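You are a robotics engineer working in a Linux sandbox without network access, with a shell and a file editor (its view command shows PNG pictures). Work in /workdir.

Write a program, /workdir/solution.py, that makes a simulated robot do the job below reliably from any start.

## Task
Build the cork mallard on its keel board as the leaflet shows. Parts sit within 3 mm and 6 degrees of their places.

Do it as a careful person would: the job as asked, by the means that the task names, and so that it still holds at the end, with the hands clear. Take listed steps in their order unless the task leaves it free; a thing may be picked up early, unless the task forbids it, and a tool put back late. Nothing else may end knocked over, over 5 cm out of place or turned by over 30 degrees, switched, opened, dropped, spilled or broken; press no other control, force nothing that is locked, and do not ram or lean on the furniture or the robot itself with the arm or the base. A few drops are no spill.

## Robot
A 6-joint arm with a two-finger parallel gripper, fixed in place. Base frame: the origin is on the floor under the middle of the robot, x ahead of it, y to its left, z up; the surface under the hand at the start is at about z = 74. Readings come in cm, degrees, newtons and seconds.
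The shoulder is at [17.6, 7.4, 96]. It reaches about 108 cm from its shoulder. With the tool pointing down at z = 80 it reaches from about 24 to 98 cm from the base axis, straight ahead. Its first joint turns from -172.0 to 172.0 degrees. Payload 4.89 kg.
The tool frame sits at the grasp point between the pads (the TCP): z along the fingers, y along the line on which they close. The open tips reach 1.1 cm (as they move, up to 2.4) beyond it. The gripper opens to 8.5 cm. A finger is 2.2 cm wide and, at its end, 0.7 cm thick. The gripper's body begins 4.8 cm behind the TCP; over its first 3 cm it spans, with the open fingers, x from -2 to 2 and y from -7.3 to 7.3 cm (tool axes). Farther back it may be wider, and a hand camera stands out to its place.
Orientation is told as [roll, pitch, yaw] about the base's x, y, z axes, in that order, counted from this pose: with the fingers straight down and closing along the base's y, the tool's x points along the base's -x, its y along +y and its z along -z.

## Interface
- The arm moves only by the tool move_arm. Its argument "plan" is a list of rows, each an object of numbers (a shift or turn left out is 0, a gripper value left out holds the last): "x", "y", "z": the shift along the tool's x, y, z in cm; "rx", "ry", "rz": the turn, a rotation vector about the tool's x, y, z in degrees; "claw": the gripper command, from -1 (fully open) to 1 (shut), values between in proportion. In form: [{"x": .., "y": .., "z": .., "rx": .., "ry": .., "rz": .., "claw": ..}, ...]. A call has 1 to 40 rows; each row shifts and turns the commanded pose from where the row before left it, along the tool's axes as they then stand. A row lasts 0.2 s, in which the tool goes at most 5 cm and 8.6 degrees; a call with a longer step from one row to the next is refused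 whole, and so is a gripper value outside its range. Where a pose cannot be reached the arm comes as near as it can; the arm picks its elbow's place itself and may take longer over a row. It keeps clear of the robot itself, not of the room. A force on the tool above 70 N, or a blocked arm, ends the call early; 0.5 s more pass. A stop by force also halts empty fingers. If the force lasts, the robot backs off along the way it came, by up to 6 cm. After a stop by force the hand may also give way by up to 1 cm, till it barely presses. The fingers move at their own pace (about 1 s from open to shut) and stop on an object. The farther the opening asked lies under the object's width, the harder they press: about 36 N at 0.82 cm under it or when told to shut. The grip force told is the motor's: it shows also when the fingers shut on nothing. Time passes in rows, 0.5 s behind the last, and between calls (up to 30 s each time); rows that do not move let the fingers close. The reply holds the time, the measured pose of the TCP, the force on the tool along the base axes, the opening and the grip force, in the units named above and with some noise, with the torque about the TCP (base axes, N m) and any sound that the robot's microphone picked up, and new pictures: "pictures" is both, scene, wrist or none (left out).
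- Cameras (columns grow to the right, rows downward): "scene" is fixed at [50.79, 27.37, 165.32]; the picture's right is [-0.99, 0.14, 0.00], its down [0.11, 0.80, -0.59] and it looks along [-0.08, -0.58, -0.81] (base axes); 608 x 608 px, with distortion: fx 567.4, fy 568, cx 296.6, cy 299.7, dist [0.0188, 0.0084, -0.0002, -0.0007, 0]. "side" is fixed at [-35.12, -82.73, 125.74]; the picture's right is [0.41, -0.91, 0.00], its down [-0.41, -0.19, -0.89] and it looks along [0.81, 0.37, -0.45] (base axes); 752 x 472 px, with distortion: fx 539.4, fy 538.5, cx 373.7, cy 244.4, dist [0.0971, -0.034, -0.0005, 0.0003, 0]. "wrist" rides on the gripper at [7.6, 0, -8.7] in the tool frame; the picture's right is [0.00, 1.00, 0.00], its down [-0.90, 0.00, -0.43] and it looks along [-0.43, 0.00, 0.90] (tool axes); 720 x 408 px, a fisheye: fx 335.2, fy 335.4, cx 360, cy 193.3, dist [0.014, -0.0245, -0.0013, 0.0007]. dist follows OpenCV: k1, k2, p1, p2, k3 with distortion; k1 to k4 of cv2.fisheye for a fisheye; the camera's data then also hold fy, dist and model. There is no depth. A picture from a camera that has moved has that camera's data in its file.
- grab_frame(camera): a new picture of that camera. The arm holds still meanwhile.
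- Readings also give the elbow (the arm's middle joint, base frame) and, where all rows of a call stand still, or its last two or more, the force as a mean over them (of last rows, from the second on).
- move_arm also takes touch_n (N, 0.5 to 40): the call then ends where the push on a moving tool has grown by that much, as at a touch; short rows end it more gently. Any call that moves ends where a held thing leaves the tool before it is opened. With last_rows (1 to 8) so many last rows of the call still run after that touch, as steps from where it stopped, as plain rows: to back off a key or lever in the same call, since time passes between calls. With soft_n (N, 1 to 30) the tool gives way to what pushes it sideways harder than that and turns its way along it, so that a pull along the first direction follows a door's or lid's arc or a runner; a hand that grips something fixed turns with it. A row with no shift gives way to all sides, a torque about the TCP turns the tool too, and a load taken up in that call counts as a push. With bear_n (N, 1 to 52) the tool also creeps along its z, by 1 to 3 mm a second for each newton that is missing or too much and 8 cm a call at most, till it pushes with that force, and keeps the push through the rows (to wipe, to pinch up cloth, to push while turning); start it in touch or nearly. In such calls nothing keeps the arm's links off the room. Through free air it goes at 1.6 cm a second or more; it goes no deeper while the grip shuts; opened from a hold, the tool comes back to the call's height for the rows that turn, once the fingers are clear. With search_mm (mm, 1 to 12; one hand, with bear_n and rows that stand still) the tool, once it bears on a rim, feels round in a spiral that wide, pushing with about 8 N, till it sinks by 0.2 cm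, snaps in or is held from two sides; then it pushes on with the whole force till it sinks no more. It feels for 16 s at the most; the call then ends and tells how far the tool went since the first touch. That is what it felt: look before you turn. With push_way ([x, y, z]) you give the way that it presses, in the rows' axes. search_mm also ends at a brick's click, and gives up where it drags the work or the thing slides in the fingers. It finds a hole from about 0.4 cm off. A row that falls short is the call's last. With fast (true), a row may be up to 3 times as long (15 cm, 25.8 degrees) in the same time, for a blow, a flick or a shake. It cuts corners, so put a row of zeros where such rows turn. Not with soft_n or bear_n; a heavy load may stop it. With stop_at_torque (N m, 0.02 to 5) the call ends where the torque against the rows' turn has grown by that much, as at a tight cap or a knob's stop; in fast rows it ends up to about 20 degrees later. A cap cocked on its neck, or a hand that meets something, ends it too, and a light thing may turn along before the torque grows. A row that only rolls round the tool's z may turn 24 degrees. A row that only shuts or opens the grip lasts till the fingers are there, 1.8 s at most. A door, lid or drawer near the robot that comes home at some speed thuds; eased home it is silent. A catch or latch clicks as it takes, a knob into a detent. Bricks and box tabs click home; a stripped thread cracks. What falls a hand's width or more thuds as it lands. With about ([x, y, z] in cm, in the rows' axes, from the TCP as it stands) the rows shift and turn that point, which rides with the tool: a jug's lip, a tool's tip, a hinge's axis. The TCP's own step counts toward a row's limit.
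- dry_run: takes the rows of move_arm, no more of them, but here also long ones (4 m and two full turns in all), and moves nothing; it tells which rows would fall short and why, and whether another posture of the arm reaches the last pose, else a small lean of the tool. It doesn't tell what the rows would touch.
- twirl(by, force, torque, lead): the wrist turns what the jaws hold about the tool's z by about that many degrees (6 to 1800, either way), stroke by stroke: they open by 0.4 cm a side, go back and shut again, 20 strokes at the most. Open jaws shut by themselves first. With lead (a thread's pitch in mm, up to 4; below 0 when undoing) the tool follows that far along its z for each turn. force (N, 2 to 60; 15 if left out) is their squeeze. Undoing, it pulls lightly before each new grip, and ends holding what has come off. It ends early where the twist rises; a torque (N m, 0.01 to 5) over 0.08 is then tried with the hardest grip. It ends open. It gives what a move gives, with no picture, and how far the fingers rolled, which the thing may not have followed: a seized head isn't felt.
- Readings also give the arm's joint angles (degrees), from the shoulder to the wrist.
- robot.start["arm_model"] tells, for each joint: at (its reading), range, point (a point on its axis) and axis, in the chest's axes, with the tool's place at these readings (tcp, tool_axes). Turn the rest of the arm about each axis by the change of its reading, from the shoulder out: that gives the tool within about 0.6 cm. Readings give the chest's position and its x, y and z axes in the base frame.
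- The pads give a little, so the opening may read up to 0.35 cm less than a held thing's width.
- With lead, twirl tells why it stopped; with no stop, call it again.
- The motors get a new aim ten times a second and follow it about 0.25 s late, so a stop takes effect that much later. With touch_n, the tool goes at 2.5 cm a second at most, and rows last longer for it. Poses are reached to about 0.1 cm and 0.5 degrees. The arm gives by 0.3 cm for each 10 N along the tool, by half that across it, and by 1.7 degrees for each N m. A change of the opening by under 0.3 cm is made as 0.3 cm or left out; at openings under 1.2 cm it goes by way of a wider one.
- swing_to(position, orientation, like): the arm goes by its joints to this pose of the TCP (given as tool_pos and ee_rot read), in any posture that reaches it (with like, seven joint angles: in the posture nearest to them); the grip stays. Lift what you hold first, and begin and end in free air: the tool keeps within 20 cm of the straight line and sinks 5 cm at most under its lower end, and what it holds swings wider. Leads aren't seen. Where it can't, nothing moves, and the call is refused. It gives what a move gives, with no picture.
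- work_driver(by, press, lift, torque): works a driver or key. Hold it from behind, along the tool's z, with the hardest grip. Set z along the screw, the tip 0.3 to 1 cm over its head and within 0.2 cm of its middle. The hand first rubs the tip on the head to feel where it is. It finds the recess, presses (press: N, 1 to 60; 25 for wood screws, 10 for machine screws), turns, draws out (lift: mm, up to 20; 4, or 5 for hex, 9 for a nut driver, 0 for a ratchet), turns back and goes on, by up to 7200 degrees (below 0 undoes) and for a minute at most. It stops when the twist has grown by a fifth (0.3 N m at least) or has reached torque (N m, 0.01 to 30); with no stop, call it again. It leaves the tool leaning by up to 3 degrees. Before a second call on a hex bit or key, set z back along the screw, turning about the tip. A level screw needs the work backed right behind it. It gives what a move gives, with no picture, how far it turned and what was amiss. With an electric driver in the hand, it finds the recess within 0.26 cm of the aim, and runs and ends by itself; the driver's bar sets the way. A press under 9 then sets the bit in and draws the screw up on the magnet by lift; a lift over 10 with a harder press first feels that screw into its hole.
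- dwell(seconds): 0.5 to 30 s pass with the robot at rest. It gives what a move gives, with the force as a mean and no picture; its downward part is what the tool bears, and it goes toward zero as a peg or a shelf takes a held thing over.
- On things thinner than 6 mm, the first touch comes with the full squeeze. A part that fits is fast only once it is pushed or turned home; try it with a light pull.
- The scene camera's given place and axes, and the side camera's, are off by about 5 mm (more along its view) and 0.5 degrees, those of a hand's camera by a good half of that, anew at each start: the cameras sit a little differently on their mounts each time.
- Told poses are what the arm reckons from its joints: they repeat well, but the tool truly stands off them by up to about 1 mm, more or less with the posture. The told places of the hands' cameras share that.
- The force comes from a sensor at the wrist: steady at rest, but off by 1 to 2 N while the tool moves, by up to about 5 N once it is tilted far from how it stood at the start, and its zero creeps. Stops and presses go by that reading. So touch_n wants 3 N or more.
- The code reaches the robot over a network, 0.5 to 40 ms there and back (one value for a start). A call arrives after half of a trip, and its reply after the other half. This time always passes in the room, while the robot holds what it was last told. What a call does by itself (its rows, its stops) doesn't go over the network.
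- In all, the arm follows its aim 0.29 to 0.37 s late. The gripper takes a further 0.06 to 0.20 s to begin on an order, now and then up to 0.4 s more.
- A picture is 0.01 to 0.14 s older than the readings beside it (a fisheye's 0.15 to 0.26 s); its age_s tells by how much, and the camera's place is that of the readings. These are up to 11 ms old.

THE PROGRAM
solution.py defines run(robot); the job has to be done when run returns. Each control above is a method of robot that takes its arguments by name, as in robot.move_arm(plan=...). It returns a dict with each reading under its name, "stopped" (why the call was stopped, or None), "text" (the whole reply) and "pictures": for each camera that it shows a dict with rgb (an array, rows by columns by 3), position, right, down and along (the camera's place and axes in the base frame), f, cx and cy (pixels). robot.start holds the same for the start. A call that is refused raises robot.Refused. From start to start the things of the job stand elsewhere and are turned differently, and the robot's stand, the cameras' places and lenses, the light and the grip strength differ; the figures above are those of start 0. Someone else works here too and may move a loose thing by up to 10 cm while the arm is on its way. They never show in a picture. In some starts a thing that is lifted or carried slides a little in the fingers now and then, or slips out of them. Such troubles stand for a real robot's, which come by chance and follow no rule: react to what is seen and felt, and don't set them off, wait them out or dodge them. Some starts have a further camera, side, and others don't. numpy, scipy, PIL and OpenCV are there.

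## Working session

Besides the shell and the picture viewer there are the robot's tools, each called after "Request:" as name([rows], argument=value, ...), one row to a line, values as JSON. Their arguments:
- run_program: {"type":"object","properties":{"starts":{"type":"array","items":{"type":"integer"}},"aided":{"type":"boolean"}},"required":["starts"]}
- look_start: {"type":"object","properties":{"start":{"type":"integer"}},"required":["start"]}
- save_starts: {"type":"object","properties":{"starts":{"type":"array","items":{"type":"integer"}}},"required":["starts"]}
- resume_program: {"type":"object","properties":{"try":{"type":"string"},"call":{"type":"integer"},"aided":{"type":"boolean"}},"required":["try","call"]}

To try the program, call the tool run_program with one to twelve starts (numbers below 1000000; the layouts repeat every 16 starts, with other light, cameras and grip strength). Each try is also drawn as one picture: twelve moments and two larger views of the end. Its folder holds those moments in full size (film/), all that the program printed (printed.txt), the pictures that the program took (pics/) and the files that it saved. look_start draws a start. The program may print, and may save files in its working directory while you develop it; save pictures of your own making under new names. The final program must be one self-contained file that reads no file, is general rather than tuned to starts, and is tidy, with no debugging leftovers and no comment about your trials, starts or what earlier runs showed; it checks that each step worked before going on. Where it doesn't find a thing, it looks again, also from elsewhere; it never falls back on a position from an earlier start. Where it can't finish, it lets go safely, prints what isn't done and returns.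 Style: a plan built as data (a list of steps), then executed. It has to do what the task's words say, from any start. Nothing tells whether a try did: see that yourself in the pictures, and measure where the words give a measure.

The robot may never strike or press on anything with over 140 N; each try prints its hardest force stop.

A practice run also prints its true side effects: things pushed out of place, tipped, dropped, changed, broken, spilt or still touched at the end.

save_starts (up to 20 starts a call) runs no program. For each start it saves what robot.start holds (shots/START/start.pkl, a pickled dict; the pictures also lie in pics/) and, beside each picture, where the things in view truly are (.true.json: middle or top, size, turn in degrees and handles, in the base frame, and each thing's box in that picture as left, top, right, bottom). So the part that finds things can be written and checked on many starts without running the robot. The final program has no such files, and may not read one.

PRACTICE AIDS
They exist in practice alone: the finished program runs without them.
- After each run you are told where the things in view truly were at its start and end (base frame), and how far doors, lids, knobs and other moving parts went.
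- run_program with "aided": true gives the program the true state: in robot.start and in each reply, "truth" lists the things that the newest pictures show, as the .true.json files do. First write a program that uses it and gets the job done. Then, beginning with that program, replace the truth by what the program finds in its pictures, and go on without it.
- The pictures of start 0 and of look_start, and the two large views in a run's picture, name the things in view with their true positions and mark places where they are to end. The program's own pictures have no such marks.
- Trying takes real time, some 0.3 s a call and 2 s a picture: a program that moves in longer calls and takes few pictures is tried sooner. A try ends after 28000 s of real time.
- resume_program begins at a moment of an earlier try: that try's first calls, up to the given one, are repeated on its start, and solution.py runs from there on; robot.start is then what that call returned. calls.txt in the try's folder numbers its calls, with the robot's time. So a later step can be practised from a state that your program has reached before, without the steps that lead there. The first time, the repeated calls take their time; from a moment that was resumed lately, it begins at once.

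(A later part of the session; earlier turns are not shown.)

```bash
cd /workdir && cat src/a_vision.py
```

```text
"""Builds the cork mallard on its keel board, part by part as the leaflet shows.

The parts are known by their shapes and colours. Each is found in the hand camera's pictures, gripped, measured
in the fingers, eased onto its pins and checked where it sits. Lengths are in cm, angles in degrees.
"""
import copy
import itertools
from collections import Counter
from dataclasses import dataclass
from functools import cache, cached_property
from typing import NamedTuple

import cv2
import numpy as np
from scipy.spatial import ConvexHull, KDTree
from scipy.spatial.transform import Rotation

# ---------------------------------------------------------------- poses (4 x 4 matrices)

EX, EY, EZ = np.eye(3)
inverse = np.linalg.inv


def pose(at=(0, 0, 0), turn=(0, 0, 0)):
    """A pose from a position and a rotation vector; many poses from arrays of them."""
    at, turn = np.broadcast_arrays(at, turn)
    result = np.zeros(at.shape[:-1] + (4, 4))
    rotation = Rotation.from_rotvec(np.array(turn, float).reshape(-1, 3), degrees=True)
    result[..., :3, :3] = rotation.as_matrix().reshape(at.shape + (3,))
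    result[..., :3, 3] = at
    result[..., 3, 3] = 1
    return result


def flat(x, y, z, yaw=0.0):
    return pose((x, y, z), (0, 0, yaw))


def spins(angles, axis=EZ):
    return pose(turn=np.outer(angles, axis))


def apply(frame, points):
    return np.asarray(points, float) @ frame[:3, :3].T + frame[:3, 3]


def apply_each(frames, points):
    return points @ np.swapaxes(frames[..., :3, :3], -1, -2) + frames[..., None, :3, 3]


def shifted(frame, by):
    result = frame.copy()
    result[:3, 3] += by
    return result


def turn_of(frame):
    return Rotation.from_matrix(frame[:3, :3]).as_rotvec(degrees=True)


def yaw_of(frame):
    return np.degrees(np.arctan2(frame[1, 0], frame[0, 0]))


def wrap(angle):
    return (angle + 180) % 360 - 180


def unit(vectors):
    vectors = np.asarray(vectors, float)
    return vectors / np.maximum(np.linalg.norm(vectors, axis=-1, keepdims=True), 1e-12)


def norm(vector):
    return float(np.linalg.norm(vector))


def angle_between(first, last):
    return np.degrees(np.arccos(np.clip(np.sum(unit(first) * unit(last), -1), -1, 1)))


def turn_between(first, last):
    """The rotation vector of the shortest turn from one direction to the other."""
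    return unit(np.cross(first, last) + 1e-9 * EX) * angle_between(first, last)


# ---------------------------------------------------------------- shapes

# How the colour changes across an edge: this mix of red, green and blue falls going outward.
LIGHT = (0.6, 0.4, 0.0)
SHADE = (-0.5, -0.5, 0.0)
WARM = (0.9, 0.0, -0.9)
ANY = (0.0, 0.0, 0.0)


class Solid:
    """A convex body; its outline, and its sharp upper edges if 'crease' is set, show in pictures."""

    def __init__(self, points, outline=None, crease=None, keep=None):
        self.points = np.asarray(points, float)
        hull = ConvexHull(self.points)
        self.triangles = self.points[hull.simplices]
        self.planes = np.unique(hull.equations.round(5), axis=0)
        face, corner = np.nonzero(hull.neighbors > np.arange(len(hull.neighbors))[:, None])
        ends = np.stack([hull.simplices[face, (corner + k) % 3] for k in (1, 2)], 1)
        normals = np.stack([hull.equations[face, :3], hull.equations[hull.neighbors[face, corner], :3]], 1)
        normals = np.where(normals[:, :1, 2:] >= normals[:, 1:, 2:], normals, normals[:, ::-1])
        used = np.sum(normals[:, 0] * normals[:, 1], 1) < 0.99999
        if keep:
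            used &= keep(self.points[ends].mean(1))
        self.ends, self.normals = ends[used], normals[used]
        self.outline, self.crease = outline, crease

    @cached_property
    def skin(self):
        """Points spread over the surface."""
        first, second, third = np.swapaxes(self.triangles, 0, 1)
        areas = np.linalg.norm(np.cross(second - first, third - first), axis=1) / 2
        chance = np.random.default_rng(0)
        count = int(min(6 * areas.sum(), 3000))
        chosen = self.triangles[chance.choice(len(areas), count, p=areas / areas.sum())]
        return np.concatenate([self.points, np.sum(chosen * chance.dirichlet((1, 1, 1), count)[..., None], 1)])

    def heights(self, points):
        """How far each point is above each face."""
        return points @ self.planes[:, :3].T + self.planes[:, 3]

    def holds(self, points, margin=0.0):
        return self.heights(points).max(1) < margin

    def crossing(self, eye, points):
        """At what shares of the way from the eye to each point the line of sight enters and leaves this body."""
        height = self.heights(eye) + 0.01
        rate = (points - eye) @ self.planes[:, :3].T
        share = -height / np.where(np.abs(rate) < 1e-9, 1e-9, rate)
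        return np.where(rate < 0, share, 0).max(1), np.minimum(np.where(rate >= 0, share, 1).min(1), 1)

    def covers(self, eye, points):
        """Which of the points lie behind this body, seen from the eye."""
        return np.less(*self.crossing(eye, points))


class Rim:
    """The mouth of a hole (or a marking) on a flat face, listed anticlockwise about the face's normal."""

    def __init__(self, points, outline=LIGHT, crease=LIGHT, face=EZ, closed=True):
        self.points = np.asarray(points, float)
        index = np.arange(len(self.points) - (not closed))
        self.ends = np.stack([index, (index + 1) % len(self.points)], 1)
        walls = unit(np.cross(face, self.points[self.ends[:, 1]] - self.points[self.ends[:, 0]]))
        self.normals = np.stack([np.broadcast_to(face, walls.shape), walls], 1)
        self.outline, self.crease = outline, crease


class Shape:
    """Solids and rims; 'hollow' is a solid that is cut out of the others."""

    def __init__(self, *pieces, hollow=None):
        self.pieces, self.hollow = pieces, hollow
        self.solids = [piece for piece in pieces if isinstance(piece, Solid)]
        points = np.concatenate([solid.points for solid in self.solids])
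        self.low, self.high = points.min(0), points.max(0)
        self.middle = (self.low + self.high) / 2
        self.radius = norm(self.high - self.middle)
        ways = np.random.default_rng(0).normal(size=(3, 150)) / (self.high - self.low)[:, None]
        self.corners = points[np.unique((points @ ways).argmax(0))]

    @cached_property
    def skin(self):
        points = np.concatenate([solid.skin for solid in self.solids])
        return points[~self.hollow.holds(points)] if self.hollow else points

    @cached_property
    def centroid(self):
        return self.skin.mean(0)

    @cached_property
    def facets(self):
        """A hundred or so points spread evenly over the surface, and the normals there."""
        found = []
        for solid in self.solids:
            points = solid.skin[len(solid.points):]
            for other in {*self.solids, self.hollow} - {solid, None}:
                points = points[~other.holds(points, 0.02)]
            found.append(np.hstack([points, solid.planes[solid.heights(points).argmax(1), :3]]))
        left, chosen = np.concatenate(found), [0]
        gaps = np.full(len(left), np.inf)
        while len(chosen) < 120:
            gaps = np.minimum(gaps, np.linalg.norm((left - left[chosen[-1]]) * (1, 1, 1, *[self.radius / 20] * 3), axis=1))
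            chosen.append(gaps.argmax())
        return left[chosen, :3], left[chosen, 3:]

    def covers(self, eye, points):
        """Which of the points lie behind this shape, seen from the eye."""
        enter, leave = np.moveaxis([solid.crossing(eye, points) for solid in self.solids], 1, 0)
        if self.hollow:
            first, last = self.hollow.crossing(eye, points)
            return ((enter < leave) & ((enter < first) | (leave > last))).any(0)
        return (enter < leave).any(0)

    def edges(self, eye, spacing):
        """Points on the edges that show from the eye: place, direction, way out and tone, three numbers each."""
        found = [np.zeros((0, 12))]
        for piece in self.pieces:
            first, last = piece.points[piece.ends[:, 0]], piece.points[piece.ends[:, 1]]
            sight = unit(eye - (first + last) / 2)
            facing = np.sum(piece.normals * sight[:, None], 2)
            shows = facing > 0
            outline = shows[:, 0] & ~shows[:, 1] if isinstance(piece, Rim) else shows[:, 0] != shows[:, 1]
            sharp = np.sum(piece.normals[:, 0] * piece.normals[:, 1], 1) < 0.6
            crease = shows.all(1) & sharp & (facing[:, 1] > 0.03)
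            for chosen, tone in ((outline, piece.outline), (crease, piece.crease)):
                index = np.nonzero(chosen)[0]
                if tone is None or not len(index):
                    continue
                run = last[index] - first[index]
                length = np.linalg.norm(np.cross(run, sight[index]), axis=1) / spacing
                total = np.cumsum(length)
                marks = np.arange(0.5, total[-1])
                which = np.searchsorted(total, marks)
                share = 1 - (total[which] - marks) / length[which]
                index, run = index[which], run[which]
                place = first[index] + share[:, None] * run
                upper, lower = piece.normals[index, 0], piece.normals[index, 1]
                across = unit(np.cross(run, sight[index]))
                out = upper + lower if chosen is outline else lower - upper
                across *= np.sign(np.sum(across * out, 1))[:, None]
                seen = np.ones(len(place), bool)
                for solid in self.solids:
                    if solid is not piece and not (isinstance(piece, Rim) and solid is self.solids[0]):
                        seen &= ~solid.covers(eye, place + 0.06 * across)
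                found.append(np.column_stack([place, unit(run), across, np.tile(tone, (len(place), 1))])[seen])
        return np.concatenate(found)


def at_height(outline, z):
    return np.column_stack([outline, np.full(len(outline), z)])


def stack(*layers):
    return np.concatenate([at_height(outline, z) for outline, z in layers])


def circle(radius, x=0.0, count=32):
    angle = np.arange(count) * 2 * np.pi / count
    return np.column_stack([x + radius * np.cos(angle), radius * np.sin(angle)])


def oblong(half_x, half_y, x=0.0, corner=0.0):
    if not corner:
        return np.array([(half_x, -half_y), (half_x, half_y), (-half_x, half_y), (-half_x, -half_y)]) + (x, 0)
    half = np.array([(half_x - corner, -half_y), (half_x, corner - half_y),
                     (half_x, half_y - corner), (half_x - corner, half_y)])
    return np.concatenate([half, -half]) + (x, 0)


def egg(x, half_length, half_width, count=64):
    angle = (np.arange(count) + 0.5) * 2 * np.pi / count
    along, across = (np.sign(wave) * np.abs(wave) ** (1 / 1.2) for wave in (np.cos(angle), np.sin(angle)))
    return np.column_stack([x + half_length * along, half_width * across * (1 + 0.12 * along)])


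def ball(middle, radius, count=5):
    lift = (np.arange(count) + 0.5) * np.pi / count
    return np.asarray(middle) + radius * stack(*[(circle(np.sin(a), count=2 * count), np.cos(a)) for a in lift])


def lattice(xs, ys, zs):
    return np.array(list(itertools.product(xs, ys, zs)), float)


def block(low, high):
    return lattice(*zip(low, high))


# ---------------------------------------------------------------- the hand

FULL_OPENING = 8.5
HAND_CAMERA = (7.6, 0.0, -8.7)
DOWN = pose(turn=(0, 180, 0))


def hand_at(x, y, z, heading):
    """The tool pointing down; its camera looks along the heading."""
    return flat(x, y, z, heading) @ DOWN


def tip_reach(opening):
    """How far the fingertips stand beyond the TCP; they swing on 5.7 cm links."""
    return 5.7 * np.sqrt(1 - (opening / 11.4 - 0.104) ** 2) - 3.27


def backed_off(tool, distance):
    return tool @ pose((0, 0, -distance))


def hand_blocks(opening):
    """The fingers and the palm as boxes (low and high corners) in the tool frame."""
    tip, half = tip_reach(opening), opening / 2
    blocks = [((-2.0, -7.3, -8.0), (2.0, 7.3, -4.8))]
    for side in (-1, 1):
        for depth, inner, outer, top, bottom in ((1.1, half, half + 0.8, tip - 3.9, tip),
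                                                 (0.8, half, half + 1.5, tip - 3.9, tip - 1.9),
                                                 (1.9, half + 0.2, half + 3.2, -4.8, tip - 3.7)):
            near, far = sorted((side * inner, side * outer))
            blocks.append(((-depth, near, top), (depth, far, bottom)))
    return np.array(blocks)


# The gripper's body, its camera and its plug, with some room to spare.
HAND_REAR = np.array([((-4.8, -4.8, -22.0), (4.8, 4.8, -8.0)), ((0.0, -3.0, -13.0), (10.8, 3.0, -7.4)),
                      ((-6.8, -3.0, -14.0), (0.0, 3.0, -7.5))])


# ---------------------------------------------------------------- pictures

# Colours as logarithms: brightness, red over blue, green over both; counted from those of the blue table top.
TABLE_COLOUR = (4.67, -0.31, 0.05)
PALETTE = {"table": [(0, 0, 0), (-0.6, 0, 0)], "grey": [(0.05, 0.32, -0.05)], "white": [(0.75, 0.42, -0.02)],
           "pale": [(0.62, 0.74, 0.02)], "tan": [(0.22, 1.0, 0.065)], "brown": [(-0.42, 0.88, 0.005)],
           "wood": [(-0.4, 1.45, 0.2), (-1.1, 1.9, 0.38), (-0.85, 1.55, 0)], "black": [(-1.6, 0.3, 0)],
           "blue": [(-0.27, -0.52, -0.23)], "green": [(-0.72, -0.2, 0.7), (-1.4, -0.45, 0.9)],
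           "yellow": [(0.2, 1.5, 0.36), (0.1, 1.9, 0.53), (-0.2, 2.45, 0.8)]}
# How far a colour, in other light, passes for another.
PASSES_FOR = {"tan": {"pale": 0.6, "wood": 0.5, "brown": 0.2}, "pale": {"white": 0.7, "tan": 0.5},
              "brown": {"wood": 0.6, "black": 0.4}, "white": {"pale": 0.4, "grey": 0.3}, "yellow": {"wood": 0.2}}
UNSEEN = len(PALETTE)


def likeness(colour):
    """For each label of a picture, how well it goes with the colour."""
    return np.array([1.0 if label == colour else PASSES_FOR.get(colour, {}).get(label, 0.0)
                     for label in [*PALETTE, None]])


class View:
    """One picture with its lens and the told place of its camera."""

    def __init__(self, picture, tool=None, opening=None):
        self.rgb = cv2.GaussianBlur(np.asarray(picture["rgb"], np.float32), (0, 0), 0.6)
        self.focal = np.array([picture["f"], picture.get("fy", picture["f"])], float)
        self.centre = np.array([picture["cx"], picture["cy"]], float)
        self.dist = np.append(np.asarray(picture.get("dist", ()), float), np.zeros(5))[:5]
        self.fisheye = picture.get("model") == "fisheye"
        self.told = pose(picture["position"])
        axes = np.column_stack([picture["right"], picture["down"], picture["along"]])
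        self.told[:3, :3] = Rotation.from_matrix(axes).as_matrix()
        self.tool = tool
        self.hand = [] if tool is None else [Solid(block(low - 0.12, high + 0.12)) for low, high in hand_blocks(opening)]

    def camera(self, mount):
        """The camera's pose; 'mount' corrects how the hand camera sits on the gripper."""
        return self.told if self.tool is None else self.told @ pose(mount[:3], mount[3:])

    def pixels(self, points):
        """Where points, given in the camera's frame, show."""
        k = self.dist
        if self.fisheye:
            radius = np.maximum(np.hypot(points[..., :1], points[..., 1:2]), 1e-9)
            angle = np.minimum(np.arctan2(radius, points[..., 2:]), 1.4)
            bent = angle * np.polyval([k[3], k[2], k[1], k[0], 1], angle ** 2)
            return points[..., :2] * (bent / radius) * self.focal + self.centre
        depth = np.maximum(points[..., 2], 1e-3)
        x, y = (np.clip(points[..., axis] / depth, -1.2, 1.2) for axis in (0, 1))
        square = x * x + y * y
        gain = np.polyval([k[4], k[1], k[0], 1], square)
        return np.stack([x * gain + 2 * k[2] * x * y + k[3] * (square + 2 * x * x),
                         y * gain + 2 * k[3] * x * y + k[2] * (square + 2 * y * y)], -1) * self.focal + self.centre

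    def index(self, points):
        """The rows and columns at which points, given in the camera's frame, show."""
        pixels = self.pixels(points) + 0.5
        return tuple(np.clip(pixels[..., 1 - axis].astype(int), 0, self.rgb.shape[axis] - 1) for axis in (0, 1))

    def region(self, points):
        """The pixels within the outline of these points, given in the camera's frame."""
        picture = np.zeros(self.rgb.shape[:2], np.uint8)
        return cv2.fillConvexPoly(picture, cv2.convexHull(self.pixels(points).round().astype(np.int32)), 1) > 0

    def inside(self, pixels):
        height, width = self.rgb.shape[:2]
        within = ((pixels > 2) & (pixels < (width - 3, height - 3))).all(-1)
        if self.fisheye:
            within &= np.linalg.norm(pixels - self.centre, axis=-1) < width / 2 - 10
        return within

    @cached_property
    def labels(self):
        """For each pixel the nearest colour of the palette."""
        logs = np.log(self.rgb + 8) @ np.array([(1 / 3, 1, -0.5), (1 / 3, 0, 1), (1 / 3, -1, -0.5)], np.float32)
        samples, table = logs[::4, ::4].reshape(-1, 3), np.array(TABLE_COLOUR)
        for share in (1.0, 0.6, 0.4):
            near = (np.abs(samples - table) < share * np.array([0.9, 0.3, 0.15])).all(1)
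            if near.mean() > 0.01:
                table = np.median(samples[near], 0)
        scale = np.array([0.35, 0.12, 0.1])
        numbers = np.array([number for number, shades in enumerate(PALETTE.values()) for _ in shades])
        shades = np.concatenate(list(PALETTE.values())) / scale
        labels = numbers[((logs - table) / scale @ shades.T - np.sum(shades ** 2, 1) / 2).argmax(-1)]
        rows, columns = np.indices(labels.shape)
        return np.where(self.inside(np.stack([columns, rows], -1)), labels, UNSEEN).astype(np.uint8)

    def colours(self, pixels):
        grid = pixels.astype(np.float32)
        return cv2.remap(self.rgb, grid[..., 0], grid[..., 1], cv2.INTER_LINEAR, borderMode=cv2.BORDER_REPLICATE)

    def find_edges(self, pixels, outward, tones, reach):
        """Along each outward direction, the distance (pixels) to the likeliest edge, and its contrast."""
        steps = np.arange(-np.ceil(2 * reach) - 3, np.ceil(2 * reach) + 4) / 2
        sideways = outward[:, ::-1] * (1, -1)
        line = pixels[:, None] + steps[None, :, None] * outward[:, None]
        profile = sum(self.colours(line + shift * sideways[:, None]) for shift in (-1.0, 0.0, 1.0)) / 3
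        fall = profile[:, :-4] + profile[:, 1:-3] - profile[:, 3:-1] - profile[:, 4:]
        contrast = np.where(tones.any(1)[:, None], np.sum(fall * tones[:, None], 2),
                            0.6 * np.linalg.norm(fall, axis=2)) / 2
        before, middle, after = contrast[:, :-2], contrast[:, 1:-1], contrast[:, 2:]
        steps = steps[3:-3]
        merit = np.sqrt(np.maximum(middle, 0)) * np.exp(-0.7 * (steps / reach) ** 2)
        merit *= (middle >= before) & (middle > after)
        rows, best = np.arange(len(pixels)), merit.argmax(1)
        before, middle, after = before[rows, best], middle[rows, best], after[rows, best]
        fine = 0.25 * (before - after) / np.minimum(before - 2 * middle + after, -1e-6)
        return steps[best] + np.clip(fine, -0.25, 0.25), np.where(merit[rows, best] > 0, middle, 0)


class Match(NamedTuple):
    """Points of a shape's edges, the pixels where the picture has these edges, and how plain they are there."""
    view: View
    points: np.ndarray
    pixels: np.ndarray
    outward: np.ndarray
    offset: np.ndarray
    weight: np.ndarray


def match_edges(view, mount, shape, place, reach, screens):
    """Pair the edges of the shape at 'place' with those in the picture; None if too little shows."""
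    camera = view.camera(mount)
    to_camera = inverse(camera) @ place
    eye = inverse(to_camera)[:3, 3]
    edges = shape.edges(eye, 3 * norm(eye - shape.middle) / view.focal[0])
    pixels = view.pixels(apply(to_camera, edges[:, :3]))
    seen = view.inside(pixels)
    for body, where in [(solid, view.tool) for solid in view.hand] + [(thing.kind.shape, thing.place) for thing in screens]:
        back = inverse(where) @ place
        seen[seen] = ~body.covers(apply(back, eye), apply(back, edges[seen, :3]))
    if seen.sum() < 8:
        return None
    edges, pixels = edges[seen], pixels[seen]
    along, across = (view.pixels(apply(to_camera, edges[:, :3] + 0.01 * edges[:, k:k + 3])) - pixels for k in (3, 6))
    outward = unit(along[:, ::-1] * (1, -1))
    outward *= np.sign(np.sum(outward * across, 1))[:, None]
    offset, contrast = view.find_edges(pixels, outward, edges[:, 9:], reach)
    return Match(view, edges[:, :3], pixels + offset[:, None] * outward, outward, offset,
                 np.clip((contrast - 2) / 10, 0, 1))


def settle(misses, weight, values, spread, scale):
    """Robust Gauss-Newton steps; 'spread' is how far each value is expected to lie from zero."""
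    free = np.nonzero(spread > 0)[0]
    values = np.array(values, float)
    miss = misses(values)
    slopes = np.column_stack([(misses(values + 0.01 * np.eye(len(values))[k]) - miss) / 0.01 for k in free])
    prior = 1 / spread[free] ** 2
    for _ in range(3):
        trust = weight / (1 + (miss / scale) ** 2) ** 2 / max(1.0, scale) ** 2
        stiffness = slopes.T @ (trust[:, None] * slopes) + np.diag(prior)
        step = -np.linalg.solve(stiffness, slopes.T @ (trust * miss) + prior * values[free])
        values[free] += step
        miss = miss + slopes @ step
    return values


class Fit(NamedTuple):
    place: np.ndarray
    score: float
    mount: np.ndarray


def fit_shape(shape, place, views, mount, spread, pivot=None, screens=(), reaches=(8, 5, 3, 2, 2), mount_spread=0.0):
    """Move the shape from 'place' till its edges lie on those in the views.

    'spread' tells how freely it shifts and turns in the axes of 'pivot' (its own, if left out), and 'reaches'
    how many pixels away edges are sought in each round. The score is the share of its edges that were found.
    """
    pivot = place if pivot is None else pivot
    own = inverse(pivot) @ place
    spread = np.concatenate([spread, np.full(6, mount_spread)])
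    values = np.zeros(12)

    def state(trial):
        return pivot @ pose(trial[:3], trial[3:6]) @ own, mount + trial[6:]

    def match_all(reach):
        now, mounted = state(values)
        return [match for view in views if (match := match_edges(view, mounted, shape, now, reach, screens))]

    def misses(trial):
        now, mounted = state(trial)
        return np.concatenate([
            np.sum((match.view.pixels(apply(inverse(match.view.camera(mounted)) @ now, match.points)) - match.pixels)
                   * match.outward, 1) for match in matches])

    for reach in reaches:
        matches = match_all(reach)
        if matches:
            weight = np.concatenate([match.weight for match in matches])
            values = settle(misses, weight, values, spread, max(0.7, reach / 2.5))
    found = [np.minimum(2 * match.weight, 1) * np.exp(-0.5 * match.offset ** 2) for match in match_all(3)]
    now, mounted = state(values)
    return Fit(now, float(np.concatenate(found + [np.zeros(4)]).mean()), mounted)
```

View /workdir/v/m41.png

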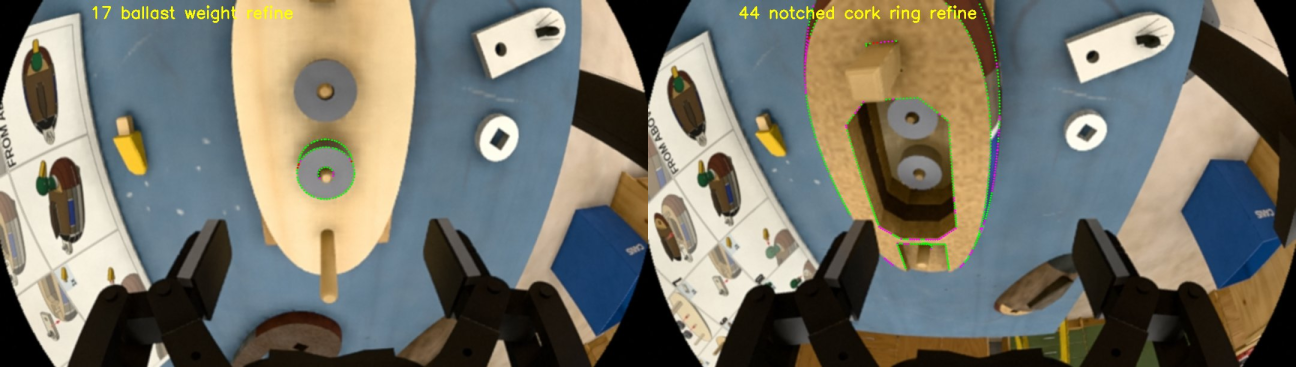

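View /workdir/v/m47.png

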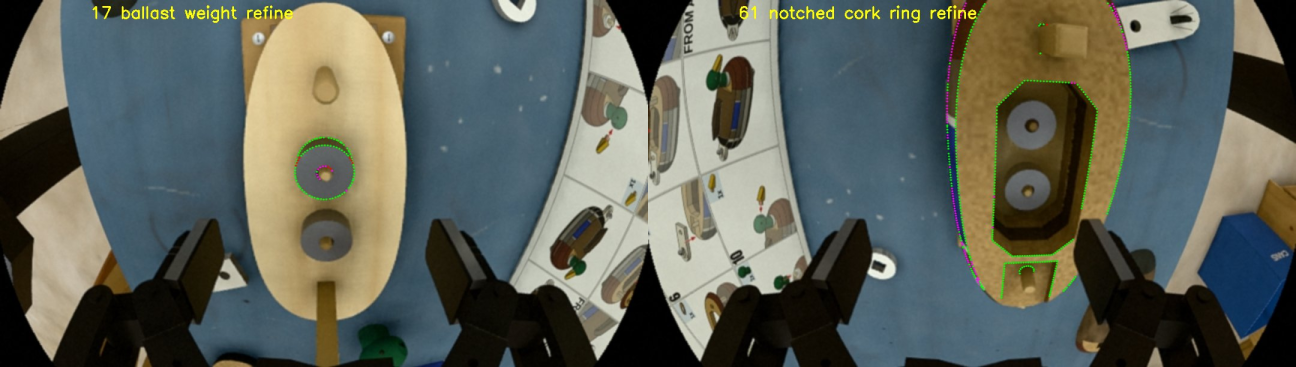

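```bash
cd /workdir && cat src/b_parts.py src/d_find.py
```

```text
# ---------------------------------------------------------------- the kit

# Each part has x toward the duck's breast, z up and its underside at z = 0; the keel board has its top there.
POST_X, DOWEL_X, PEG_XS = 8.0, -8.0, (2.4, -2.6)
POST_TOP, DOWEL_TOP, PEG_TOP = 8.55, 6.06, 1.75
KEEL_HEIGHT = 4.2


def pin(outline, x, height):
    slim = outline * (1 - 0.13 / np.abs(outline).max())
    return stack((outline + (x, 0), 0), (outline + (x, 0), height - 0.17), (slim + (x, 0), height))


def keel_shape():
    board = stack((egg(0.2, 12.27, 5.3), 0), (egg(0.2, 11.87, 5.0), -0.6))
    return Shape(Solid(board, LIGHT, LIGHT, keep=lambda at: at[:, 2] > -0.01),
                 Solid(pin(oblong(0.69, 0.69), POST_X, POST_TOP), ANY),
                 Solid(pin(circle(0.5), DOWEL_X, DOWEL_TOP), ANY),
                 *[Solid(pin(circle(0.4), x, PEG_TOP), SHADE) for x in PEG_XS])


def cradle_shape():
    return Shape(Solid(block((-11.8, -5.8, -KEEL_HEIGHT), (11.8, 5.8, 0.7 - KEEL_HEIGHT))),
                 Solid(block((-10.5, -4, -KEEL_HEIGHT), (10.5, 4, -0.6))))


def on_card(xs, heights, behind=0.0):
    """Points of the leaflet, which leans back on its stand."""
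    return np.array([(x, 0.573 * (z - 0.55) + behind, z) for x in xs for z in heights])


def leaflet_shape():
    return Shape(Solid(np.concatenate([on_card((-21, 21), (0.55, 26.64), behind) for behind in (0, 0.1)]), (0.6, 0, 0)))


def stand_shape():
    return Shape(*[Solid(np.concatenate([on_card((x, x + 10.5), (0.55, 26.64)), lattice((x, x + 10.5), (0, 19.5), [0])]))
                   for x in (-21, -10.5, 0, 10.5)])


def underside(mouth):
    return Rim(at_height(mouth[::-1], 0), ANY, ANY, -EZ)


def ring_shape(top, bottom, height, tone, notched=False):
    cavity = oblong(5.7, 2.8, 0.1, 1.4)
    pieces = [Solid(stack((top, height), (bottom, 0)), ANY, tone,
                    keep=lambda at: (at[:, 2] < 0.01) | (at[:, 0] > -9.5) | (not notched)),
              Rim(at_height(oblong(0.757, 0.757, POST_X), height)),
              Rim(at_height(circle(0.55, DOWEL_X), 0.76 if notched else height)),
              Rim(at_height(cavity, height), WARM),
              *[underside(mouth) for mouth in (oblong(0.757, 0.757, POST_X), circle(0.55, DOWEL_X), cavity)]]
    if notched:
        pieces.append(Rim(at_height([(-10, -1.87), (-6.2, -1.87), (-6.2, 1.87), (-10, 1.87)], height), closed=False))
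    return Shape(*pieces, hollow=Solid(stack((cavity, -1), (cavity, 3))))


def back_shape():
    shelf = egg(-0.28, 10.21, 4.18)
    ridge = [(x, side * half, z) for side in (-1, 1) for x, half, z in
             ((2.4, 1.1, 2.0), (1.5, 1.1, 3.5), (-4.5, 1.1, 3.5), (-4.5, 1.1, 2.0), (-8.8, 0.3, 3.3), (-8.0, 0.45, 2.0))]
    return Shape(Solid(stack((egg(0.2, 11.41, 4.91), 0), (shelf, 0.94)), ANY, keep=lambda at: at[:, 2] < 0.01),
                 Rim(at_height(oblong(0.75, 0.75, POST_X), 0.94)), underside(oblong(0.75, 0.75, POST_X)),
                 Rim(at_height(shelf[np.r_[10:-12:-1]], 0.94), closed=False),
                 Solid(stack((shelf[11:-11], 0.94), (egg(-1.6, 7.0, 2.6)[5:-5], 1.9))), Solid(ridge))


def tail_shape():
    half = np.array([(1.61, 1.8), (-5.18, 1.8), (-6.48, 1.55), (-7.4, 1.0), (-7.79, 0.4)])
    outline = np.concatenate([half, half[::-1] * (1, -1)])
    return Shape(Solid(stack((outline, 0), (outline, 1.0)), LIGHT, LIGHT), Rim(at_height(circle(0.545), 1.0)),
                 underside(circle(0.545)), Solid(block((-5.7, -0.36, 1.0), (-3.8, 0.36, 3.0))))


def disc_shape(radius, height, hole, tone):
    return Shape(Solid(stack((circle(radius), 0), (circle(radius), height)), tone, LIGHT), Rim(at_height(hole, height)))


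def head_shape():
    along = np.concatenate([np.sin(np.linspace(-1.5, 0, 10)), np.linspace(0.13, 0.89, 7)])
    skull = stack(*[(circle((1 - abs(x) ** 2.2) ** (1 / 2.2), count=28), x) for x in along])
    socket = np.column_stack([np.full(4, 3.42), oblong(0.64, 0.42) + (0, 3.445)])
    return Shape(Solid(skull[:, [2, 0, 1]] * (2.9, 2.03, 2.15) + (0.84, 0, 3.81), ANY),
                 Solid(stack((circle(1.85), 0), (circle(1.7), 3.0)), ANY, keep=lambda at: at[:, 2] < 2.5),
                 Rim(socket, (0, 1.5, 0), (0, 1.5, 0), EX),
                 *[Solid(ball((1.925, side * 1.72, 4.49), 0.27), (0.3, -1.2, 0)) for side in (-1, 1)])


def bill_shape():
    sections = ((0, 1.0, 1.82), (2.0, 1.06, 1.09), (3.37, 0.99, 0.65), (3.93, 0.51, 0.47))
    body = [(x, side * (half - cut), z) for x, half, top in sections for side in (-1, 1)
            for z, cut in ((0.12, 0.08), (0.2, 0), (top - 0.08, 0), (top, 0.08))]
    tenon = [(x, side * (0.6 - cut), 0.876 + level * (0.38 - cut)) for x, cut in ((0, 0), (-1.38, 0), (-1.5, 0.12))
             for side in (-1, 1) for level in (-1, 1)]
    return Shape(Solid(body, (1, 0, -0.4)), Solid(tenon, (1, 0, -0.4), LIGHT, keep=lambda at: at[:, 0] < -0.01))


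class Grip(NamedTuple):
    """A line on which the fingers can close: the tool's axes at its middle, the part's width along it, how far
    the fingertips go past it, and how far they stay above the table."""
    frame: np.ndarray
    width: float
    depth: float
    clearance: float = 0.12


def grips(spots, width, depth, headings=(180, 0), **options):
    return [Grip(hand_at(*spot, heading), width, depth, **options) for spot in spots for heading in headings]


def face_grips(spots, width, depth):
    """Grips that close on the top and the underside."""
    return [Grip(pose(spot, (side * 90, 0, 0)), width, depth) for spot in spots for side in (-1, 1)]


@dataclass(eq=False)
class Kind:
    name: str
    shape: Shape
    colours: dict = None  # points of the part by the colour that shows there, its main colour first
    grips: list = ()  # those by which it is fitted
    spare_grips: list = ()  # those by which it is only moved or set upright
    turns: tuple = (0,)  # turns about z that leave it the same
    doubts: tuple = (0, 180)  # turns about z that only its edges tell apart
    topples: tuple = ()  # its directions that can point down after a fall
    rights_from: float = 0.0  # the steepest tilt from which it is let fall flat
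    reversible: bool = False  # its top and its underside are alike
    blot: tuple = ()  # points of a dark mark that tells its top from its underside

    @property
    def large(self):
        return self.shape.radius > 10

    @cached_property
    def marks(self):
        return np.concatenate(list(self.colours.values()))

    @cached_property
    def credits(self):
        return np.array([likeness(colour) for colour, points in self.colours.items() for _ in points])

    @cached_property
    def looks(self):
        """For each label of a picture, how well it goes with this kind; the large ones are painted in many colours."""
        own = [likeness(colour) for colour in self.colours or ["wood"] if colour != "table"]
        return np.maximum(np.max(own, 0), (0.5 if self.large else 0.1) * (1 - likeness("table")))

    def nudged(self, places, nudges):
        """The places shifted, and turned about the part's middle, by six numbers each."""
        middles = apply_each(places, self.shape.middle[None])[..., 0, :]
        return pose(middles + nudges[..., :3], nudges[..., 3:]) @ pose(-middles) @ places

    @cached_property
    def rests(self):
        """The poses in which it can lie, upright first: its lowest point at z = 0, its middle over the origin."""
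        turns = pose(turn=[turn_between(down, -EZ) for down in [-EZ, *self.topples]])
        heights = apply_each(turns, self.shape.skin)[..., 2].min(1)
        return pose(-np.column_stack([(turns[:, :2, :3] @ self.shape.middle), heights])) @ turns


def ring(name, colour, shape, wall, width, grip_x):
    top = np.concatenate([egg(0.1, shape.high[0] - 2.3, wall + 0.1, 24), oblong(6.5, 1.8)])
    return Kind(name, shape, {colour: at_height(top, 1.75), "table": lattice((-3, 0, 3), (-0.8, 0.8), [0.9])},
                [grip for x, heading in ((grip_x, 180), (-grip_x, 0))
                 for grip in grips([(x, wall, 1.0), (x, -wall, 1.0)], width, 0.7, [heading])],
                grips([(x, side * (wall + 0.025 * x - 0.1), 1.0) for x in (-3, 3) for side in (-1, 1)], width, 0.7)
                + face_grips([(x, side * (wall - 0.1 * abs(x)), 0.88) for x in (0, 6, -6) for side in (-1, 1)]
                             + [(10.4, 0, 0.88)], 1.75, 0.7),
                topples=[EZ], rights_from=75)


KEEL = Kind("keel board", keel_shape(), {"pale": stack((egg(0.2, 11.3, 4.6, 24), 0), (egg(0.2, 5.5, 2, 8), 0))})
CRADLE = Kind("cradle", cradle_shape())
LEAFLET = Kind("leaflet", leaflet_shape(),
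               {"white": on_card((-20.5, -19, -15, -9, -3, 3, 9, 15, 19, 20.5), (1.1, 2.5, 6, 11, 18, 25)),
                "table": np.concatenate([lattice(np.linspace(-24, 24, 13), (-1.5, -3), [0.55]),
                                         on_card((-25, -22.5, 22.5, 25), (0.55, 2, 4, 6))])}, doubts=(0,))
STAND = Kind("leaflet's stand", stand_shape())
WEIGHT = Kind("ballast weight", disc_shape(1.7, 1.38, circle(0.45), ANY),
              {"grey": stack((circle(1.3, count=10), 1.2), (circle(1.2, count=6), 0.4))},
              grips([(0, 0, 0.75)], 3.4, 0.5, [0]), face_grips([(0.6, 0, 0.69)], 1.38, 0.6),
              turns=tuple(range(0, 360, 30)), doubts=(0,),
              topples=[EY], rights_from=45, reversible=True)
TAN_RING = ring("tan cork ring", "tan", ring_shape(egg(0.2, 12.99, 5.6), egg(0, 12.2, 5.25), 1.8, WARM), 4.2, 2.8, 0)
DARK_RING = ring("dark cork ring", "brown", ring_shape(egg(0.18, 12.77, 5.51), egg(0.2, 12.95, 5.6), 1.75, ANY),
                 4.2, 2.8, 0.5)
NOTCHED_RING = ring("notched cork ring", "tan",
                    ring_shape(egg(0.05, 11.51, 4.9), egg(0.17, 12.92, 5.48), 1.75, WARM, True), 4.05, 2.6, 0.5)
TAIL = Kind("tail board", tail_shape(),
            {"white": np.concatenate([lattice((1.2, -1, -3, -5.5), (-1.35, 1.35), (0.3, 0.8)),
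                                      lattice((-1.6, -7.1), (-0.4, 0.4), [0.6])])},
            grips([(-4.9, 0, 0.6)], 3.6, 0.4),
            grips([(x, 0, 0.6) for x in (0.3, -2.5)], 3.6, 0.4)
            + face_grips([(-1.8, -0.8, 0.5), (-1.8, 0.8, 0.5), (0.6, 0, 0.5)], 1.0, 0.6) + grips([(-4.7, 0, 2.1)], 0.72, 0.6),
            topples=[EY, -EY, (0, 0.81, 0.58), (0, -0.81, 0.58), (0.35, 0, 0.94)], rights_from=55,
            blot=((-5.0, 0, 1.5), (-4.5, 0, 1.5), (-4.75, 0, 2.0)))
BACK = Kind("cork back", back_shape(),
            {"brown": stack((egg(0, 10.4, 4.1, 24)[5:-5], 0.6), (egg(-1, 5, 1.8, 8), 1.5)),
             "tan": lattice((6.3, 7.2, 8.2), (-1.6, 1.6), [0.94])},
            grips([(0.3, 0, 2.9)], 2.45, 0.6, [180]) + grips([(-0.5, 0, 2.9)], 2.45, 0.6, [0]),
            grips([(-2.5, 0, 2.9)], 2.45, 0.6)
            + face_grips([(x, y, 1.75) for x in (0, -3) for y in (-0.4, 0.4)], 3.5, 0.5)
            + face_grips([(8.3, -1.9, 0.47), (8.3, 1.9, 0.47)], 0.94, 0.7),
            topples=[(0, 0.62, 0.78), (0, -0.62, 0.78), EZ], rights_from=55)
COLLAR = Kind("neck collar", disc_shape(1.96, 0.92, oblong(0.755, 0.755), LIGHT),
              {"white": stack((circle(1.55, count=12), 0.7), (circle(1.5, count=6), 0.25))},
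              grips([(0, 0, 0.55)], 3.92, 0.35, [0]),
              grips([(0, 0, 0.55)], 3.92, 0.35, (22, 45, 68)) + face_grips([(0.9, 0, 0.46)], 0.92, 0.7),
              turns=(0, 90, 180, 270), doubts=(0, 30, 60), topples=[EY, EX + EY], rights_from=45, reversible=True)
HEAD = Kind("mallard head", head_shape(),
            {"green": stack((circle(1.45, count=8), 0.35), (circle(1.4, count=4), 1.6), (egg(0.7, 2.3, 1.6, 8), 3.8),
                            (circle(0.9, 0.8, 4), 5.3))},
            grips([(1.0, 0, 3.8)], 3.95, 1.2),
            grips([(0.68, 0, 3.8)], 5.48, 1.0, (90, 270)) + face_grips([(0.75, 0, 2.98)], 5.95, 0.8),
            topples=[(0, 1, -0.05), (0, -1, -0.05), (1, 0, -0.56), EX, -EX], rights_from=8)
BILL = Kind("bill", bill_shape(),
            {"yellow": np.concatenate([lattice([0.35], (-0.65, 0.65), (0.45, 1.4)), lattice([1.7], (-0.7, 0.7), (0.4, 0.9)),
                                       lattice([3.1], (-0.65, 0.65), [0.4]), [(3.6, 0, 0.3), (1, 0, 0.8), (2.4, 0, 0.5)]]),
             "pale": lattice([-1.1], (-0.25, 0.25), [0.88])},
            grips([(1.6, 0, 0.75)], 2.1, 0.45),
            grips([(0.7, 0, 0.85)], 2.05, 0.5) + grips([(1.2, 0, 0.3)], 5.43, 0.38, (90, 270), clearance=-0.08),
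            topples=[EY, -EY, (0.33, 0, 0.94)], rights_from=68)


@dataclass(eq=False)
class Thing:
    """Something of that kind at a place; 'quality' tells how well the pictures bear it out."""
    kind: Kind
    place: np.ndarray
    quality: float = 0.0

    @property
    def lost(self):
        return self.quality == 0

    @property
    def middle(self):
        return apply(self.place, self.kind.shape.middle)

    @property
    def tilt(self):
        return angle_between(self.place[:3, 2], EZ)

    @property
    def heights(self):
        return apply(self.place, self.kind.shape.corners)[:, 2]


def best_first(things, least=0.0):
    return sorted((thing for thing in things if thing.quality >= least), key=lambda thing: -thing.quality)


# ---------------------------------------------------------------- finding things

CELL = 0.75
MAP = np.stack(np.meshgrid(*[np.arange(-125, 125, CELL)] * 2, indexing="ij"), -1)


def distances_from(cells):
    return cv2.distanceTransform((~cells).astype(np.uint8), cv2.DIST_L2, 5) * CELL


def map_index(points):
    return tuple(np.moveaxis(np.clip(np.round((points[..., :2] - MAP[0, 0]) / CELL).astype(int), 0, len(MAP) - 1), -1, 0))


def cells_of(points):
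    cells = np.zeros(MAP.shape[:2], bool)
    cells[map_index(points)] = True
    return cells


def cells_near(point, radius):
    return np.linalg.norm(MAP - point[:2], axis=-1) < radius


def higher_than(thing, others):
    return [other for other in others if other.heights.max() > thing.heights.max()]


class Sight:
    """The colours of a view, less what the hand and the screening things hide."""

    def __init__(self, view, mount, screens):
        self.view = view
        self.eye = view.camera(mount)[:3, 3]
        self.to_camera = inverse(view.camera(mount))
        self.ceiling = np.zeros(view.labels.shape, np.float32)
        bodies = [apply(thing.place, solid.skin) for thing in screens for solid in thing.kind.shape.solids]
        bodies += [apply(view.tool, solid.skin) for solid in view.hand]
        for body in sorted(bodies, key=lambda points: points[:, 2].max()):
            self.ceiling[view.region(apply(self.to_camera, body))] = body[:, 2].max()

    def labels_at(self, points):
        index = self.view.index(apply(self.to_camera, points))
        return np.where(points[..., 2] > self.ceiling[index], self.view.labels[index], UNSEEN)


class Finder:
    """Seeks things in a set of views: by their colours first, then by their edges."""

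    def __init__(self, views, mount, screens=()):
        self.views, self.mount, self.screens = views, mount, screens
        self.sights = [Sight(view, mount, screens) for view in views]
        self.chance = np.random.default_rng(0)

    def colour_map(self, colour, cells, z):
        """For the given cells of the map, in what share of the views that colour shows there at height z."""
        labels = np.array([sight.labels_at(at_height(MAP[cells], z)) for sight in self.sights])
        shares = np.zeros(cells.shape, np.float32)
        shares[cells] = likeness(colour)[labels].sum(0) / np.maximum((labels != UNSEEN).sum(0), 1)
        return shares

    def table_cells(self, z):
        """The cells of the map that lie on the table top."""
        blue = (self.colour_map("table", np.ones(MAP.shape[:2], bool), z) > 0.6).astype(np.uint8)
        count, patches, sizes, _ = cv2.connectedComponentsWithStats(cv2.morphologyEx(blue, cv2.MORPH_OPEN, np.ones((3, 3))))
        cells = np.zeros_like(blue)
        if count > 1:
            largest = patches == 1 + sizes[1:, cv2.CC_STAT_AREA].argmax()
            cv2.fillConvexPoly(cells, cv2.convexHull(cv2.findNonZero(largest.astype(np.uint8))), 1)
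        return cells > 0

    def colour_fit(self, kind, places):
        """For each place, how well the part shows in its colours there with other colours round it."""
        shape, count = kind.shape, len(kind.marks)
        marks, corners = apply_each(places, kind.marks), apply_each(places, shape.corners)
        right, seen, spilt, beside = np.zeros((4, len(places)))
        for sight in self.sights:
            labels = sight.labels_at(marks)
            right += kind.credits[np.arange(count), labels].sum(1)
            seen += (labels != UNSEEN).sum(1)
            line = unit(marks.mean(1) - sight.eye)
            sideways = unit(np.cross(line, EX))
            ways = circle(1, count=14) @ np.stack([sideways, np.cross(line, sideways)], 1)
            outmost = np.take_along_axis(corners, (ways @ np.swapaxes(corners, 1, 2)).argmax(2)[..., None], 1)
            labels = sight.labels_at(outmost + (0.35 + 0.04 * shape.radius) * ways)
            spilt += kind.credits[0, labels].sum(1)
            beside += (labels != UNSEEN).sum(1)
        return right / np.maximum(seen + 2, 0.75 * count) * (1 - 0.7 * (spilt + 0.5) / (beside + 1))

    def seeds(self, kind, cells, level):
        """Spots at that level where the part's main colour gathers."""
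        size = int(min((kind.shape.high - kind.shape.low)[:2]) / CELL) | 1
        shares = cv2.blur(self.colour_map(next(iter(kind.colours)), cells, level + kind.marks[:, 2].mean()
                                          - kind.shape.low[2]), (size, size))
        stride = 1 + size // 9
        shares, spots = (shares * cells)[::stride, ::stride].ravel(), MAP[::stride, ::stride].reshape(-1, 2)
        best = np.argsort(-shares)[:900]
        return at_height(spots[best[shares[best] > 0.25]], level)

    def climb(self, kind, places):
        """Nudge the places, keeping the best each time, till the colours fit."""
        scale = np.array([1, 1, 0, 0, 0, 0]) * (0.35 + 0.05 * kind.shape.radius) + (0, 0, 0, 0, 0, 7)
        for share in (1.0, 1.0, 0.8, 0.6, 0.4, 0.25):
            copies = np.repeat(places, 10, 0)
            places = np.concatenate([places, kind.nudged(copies, self.chance.normal(size=(len(copies), 6)) * scale * share)])
            places = places[np.argsort(-self.colour_fit(kind, places))[:8]]
        return places[0]

    def refine(self, kind, place, spread, **options):
        """The thing as its edges put it, moving from 'place' about its middle."""
        rough = Thing(kind, place)
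        fit = fit_shape(kind.shape, place, self.views, self.mount, spread, pose(rough.middle),
                        higher_than(rough, self.screens), **options)
        return Thing(kind, fit.place, fit.score * float(self.colour_fit(kind, fit.place[None])[0]) ** 0.5)

    def search(self, kind, level, cells, most=3):
        """The likeliest finds of a kind standing upright at that level within those cells of the map, best first."""
        seeds = self.seeds(kind, cells, level)
        if not len(seeds):
            return []
        places = pose(seeds) @ (spins(range(0, 360, 15)) @ kind.rests[0])[:, None]
        if len(seeds) > 250:
            best = np.argsort(-np.max([self.colour_fit(kind, row) for row in places[::3]], 0))[:250]
            seeds, places = seeds[best], places[:, best]
        scores = np.array([self.colour_fit(kind, row) for row in places])
        floor = max(0.2, 0.55 * scores.max())
        finds = []
        while len(finds) < most and scores.max() > floor:
            near = np.linalg.norm(seeds - seeds[scores.max(0).argmax()], axis=1) < 1.5 + 0.4 * kind.shape.radius
            start = self.climb(kind, places[:, near].reshape(-1, 4, 4)[np.argsort(-scores[:, near].ravel())[:16]])
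            trials = kind.nudged(start, np.outer(kind.doubts, (0, 0, 0, 0, 0, 1)))
            finds.append(best_first([self.refine(kind, trial, (1, 1, 0, 0, 0, 8)) for trial in trials])[0])
            scores[:, near] = 0
        return best_first(finds)
```

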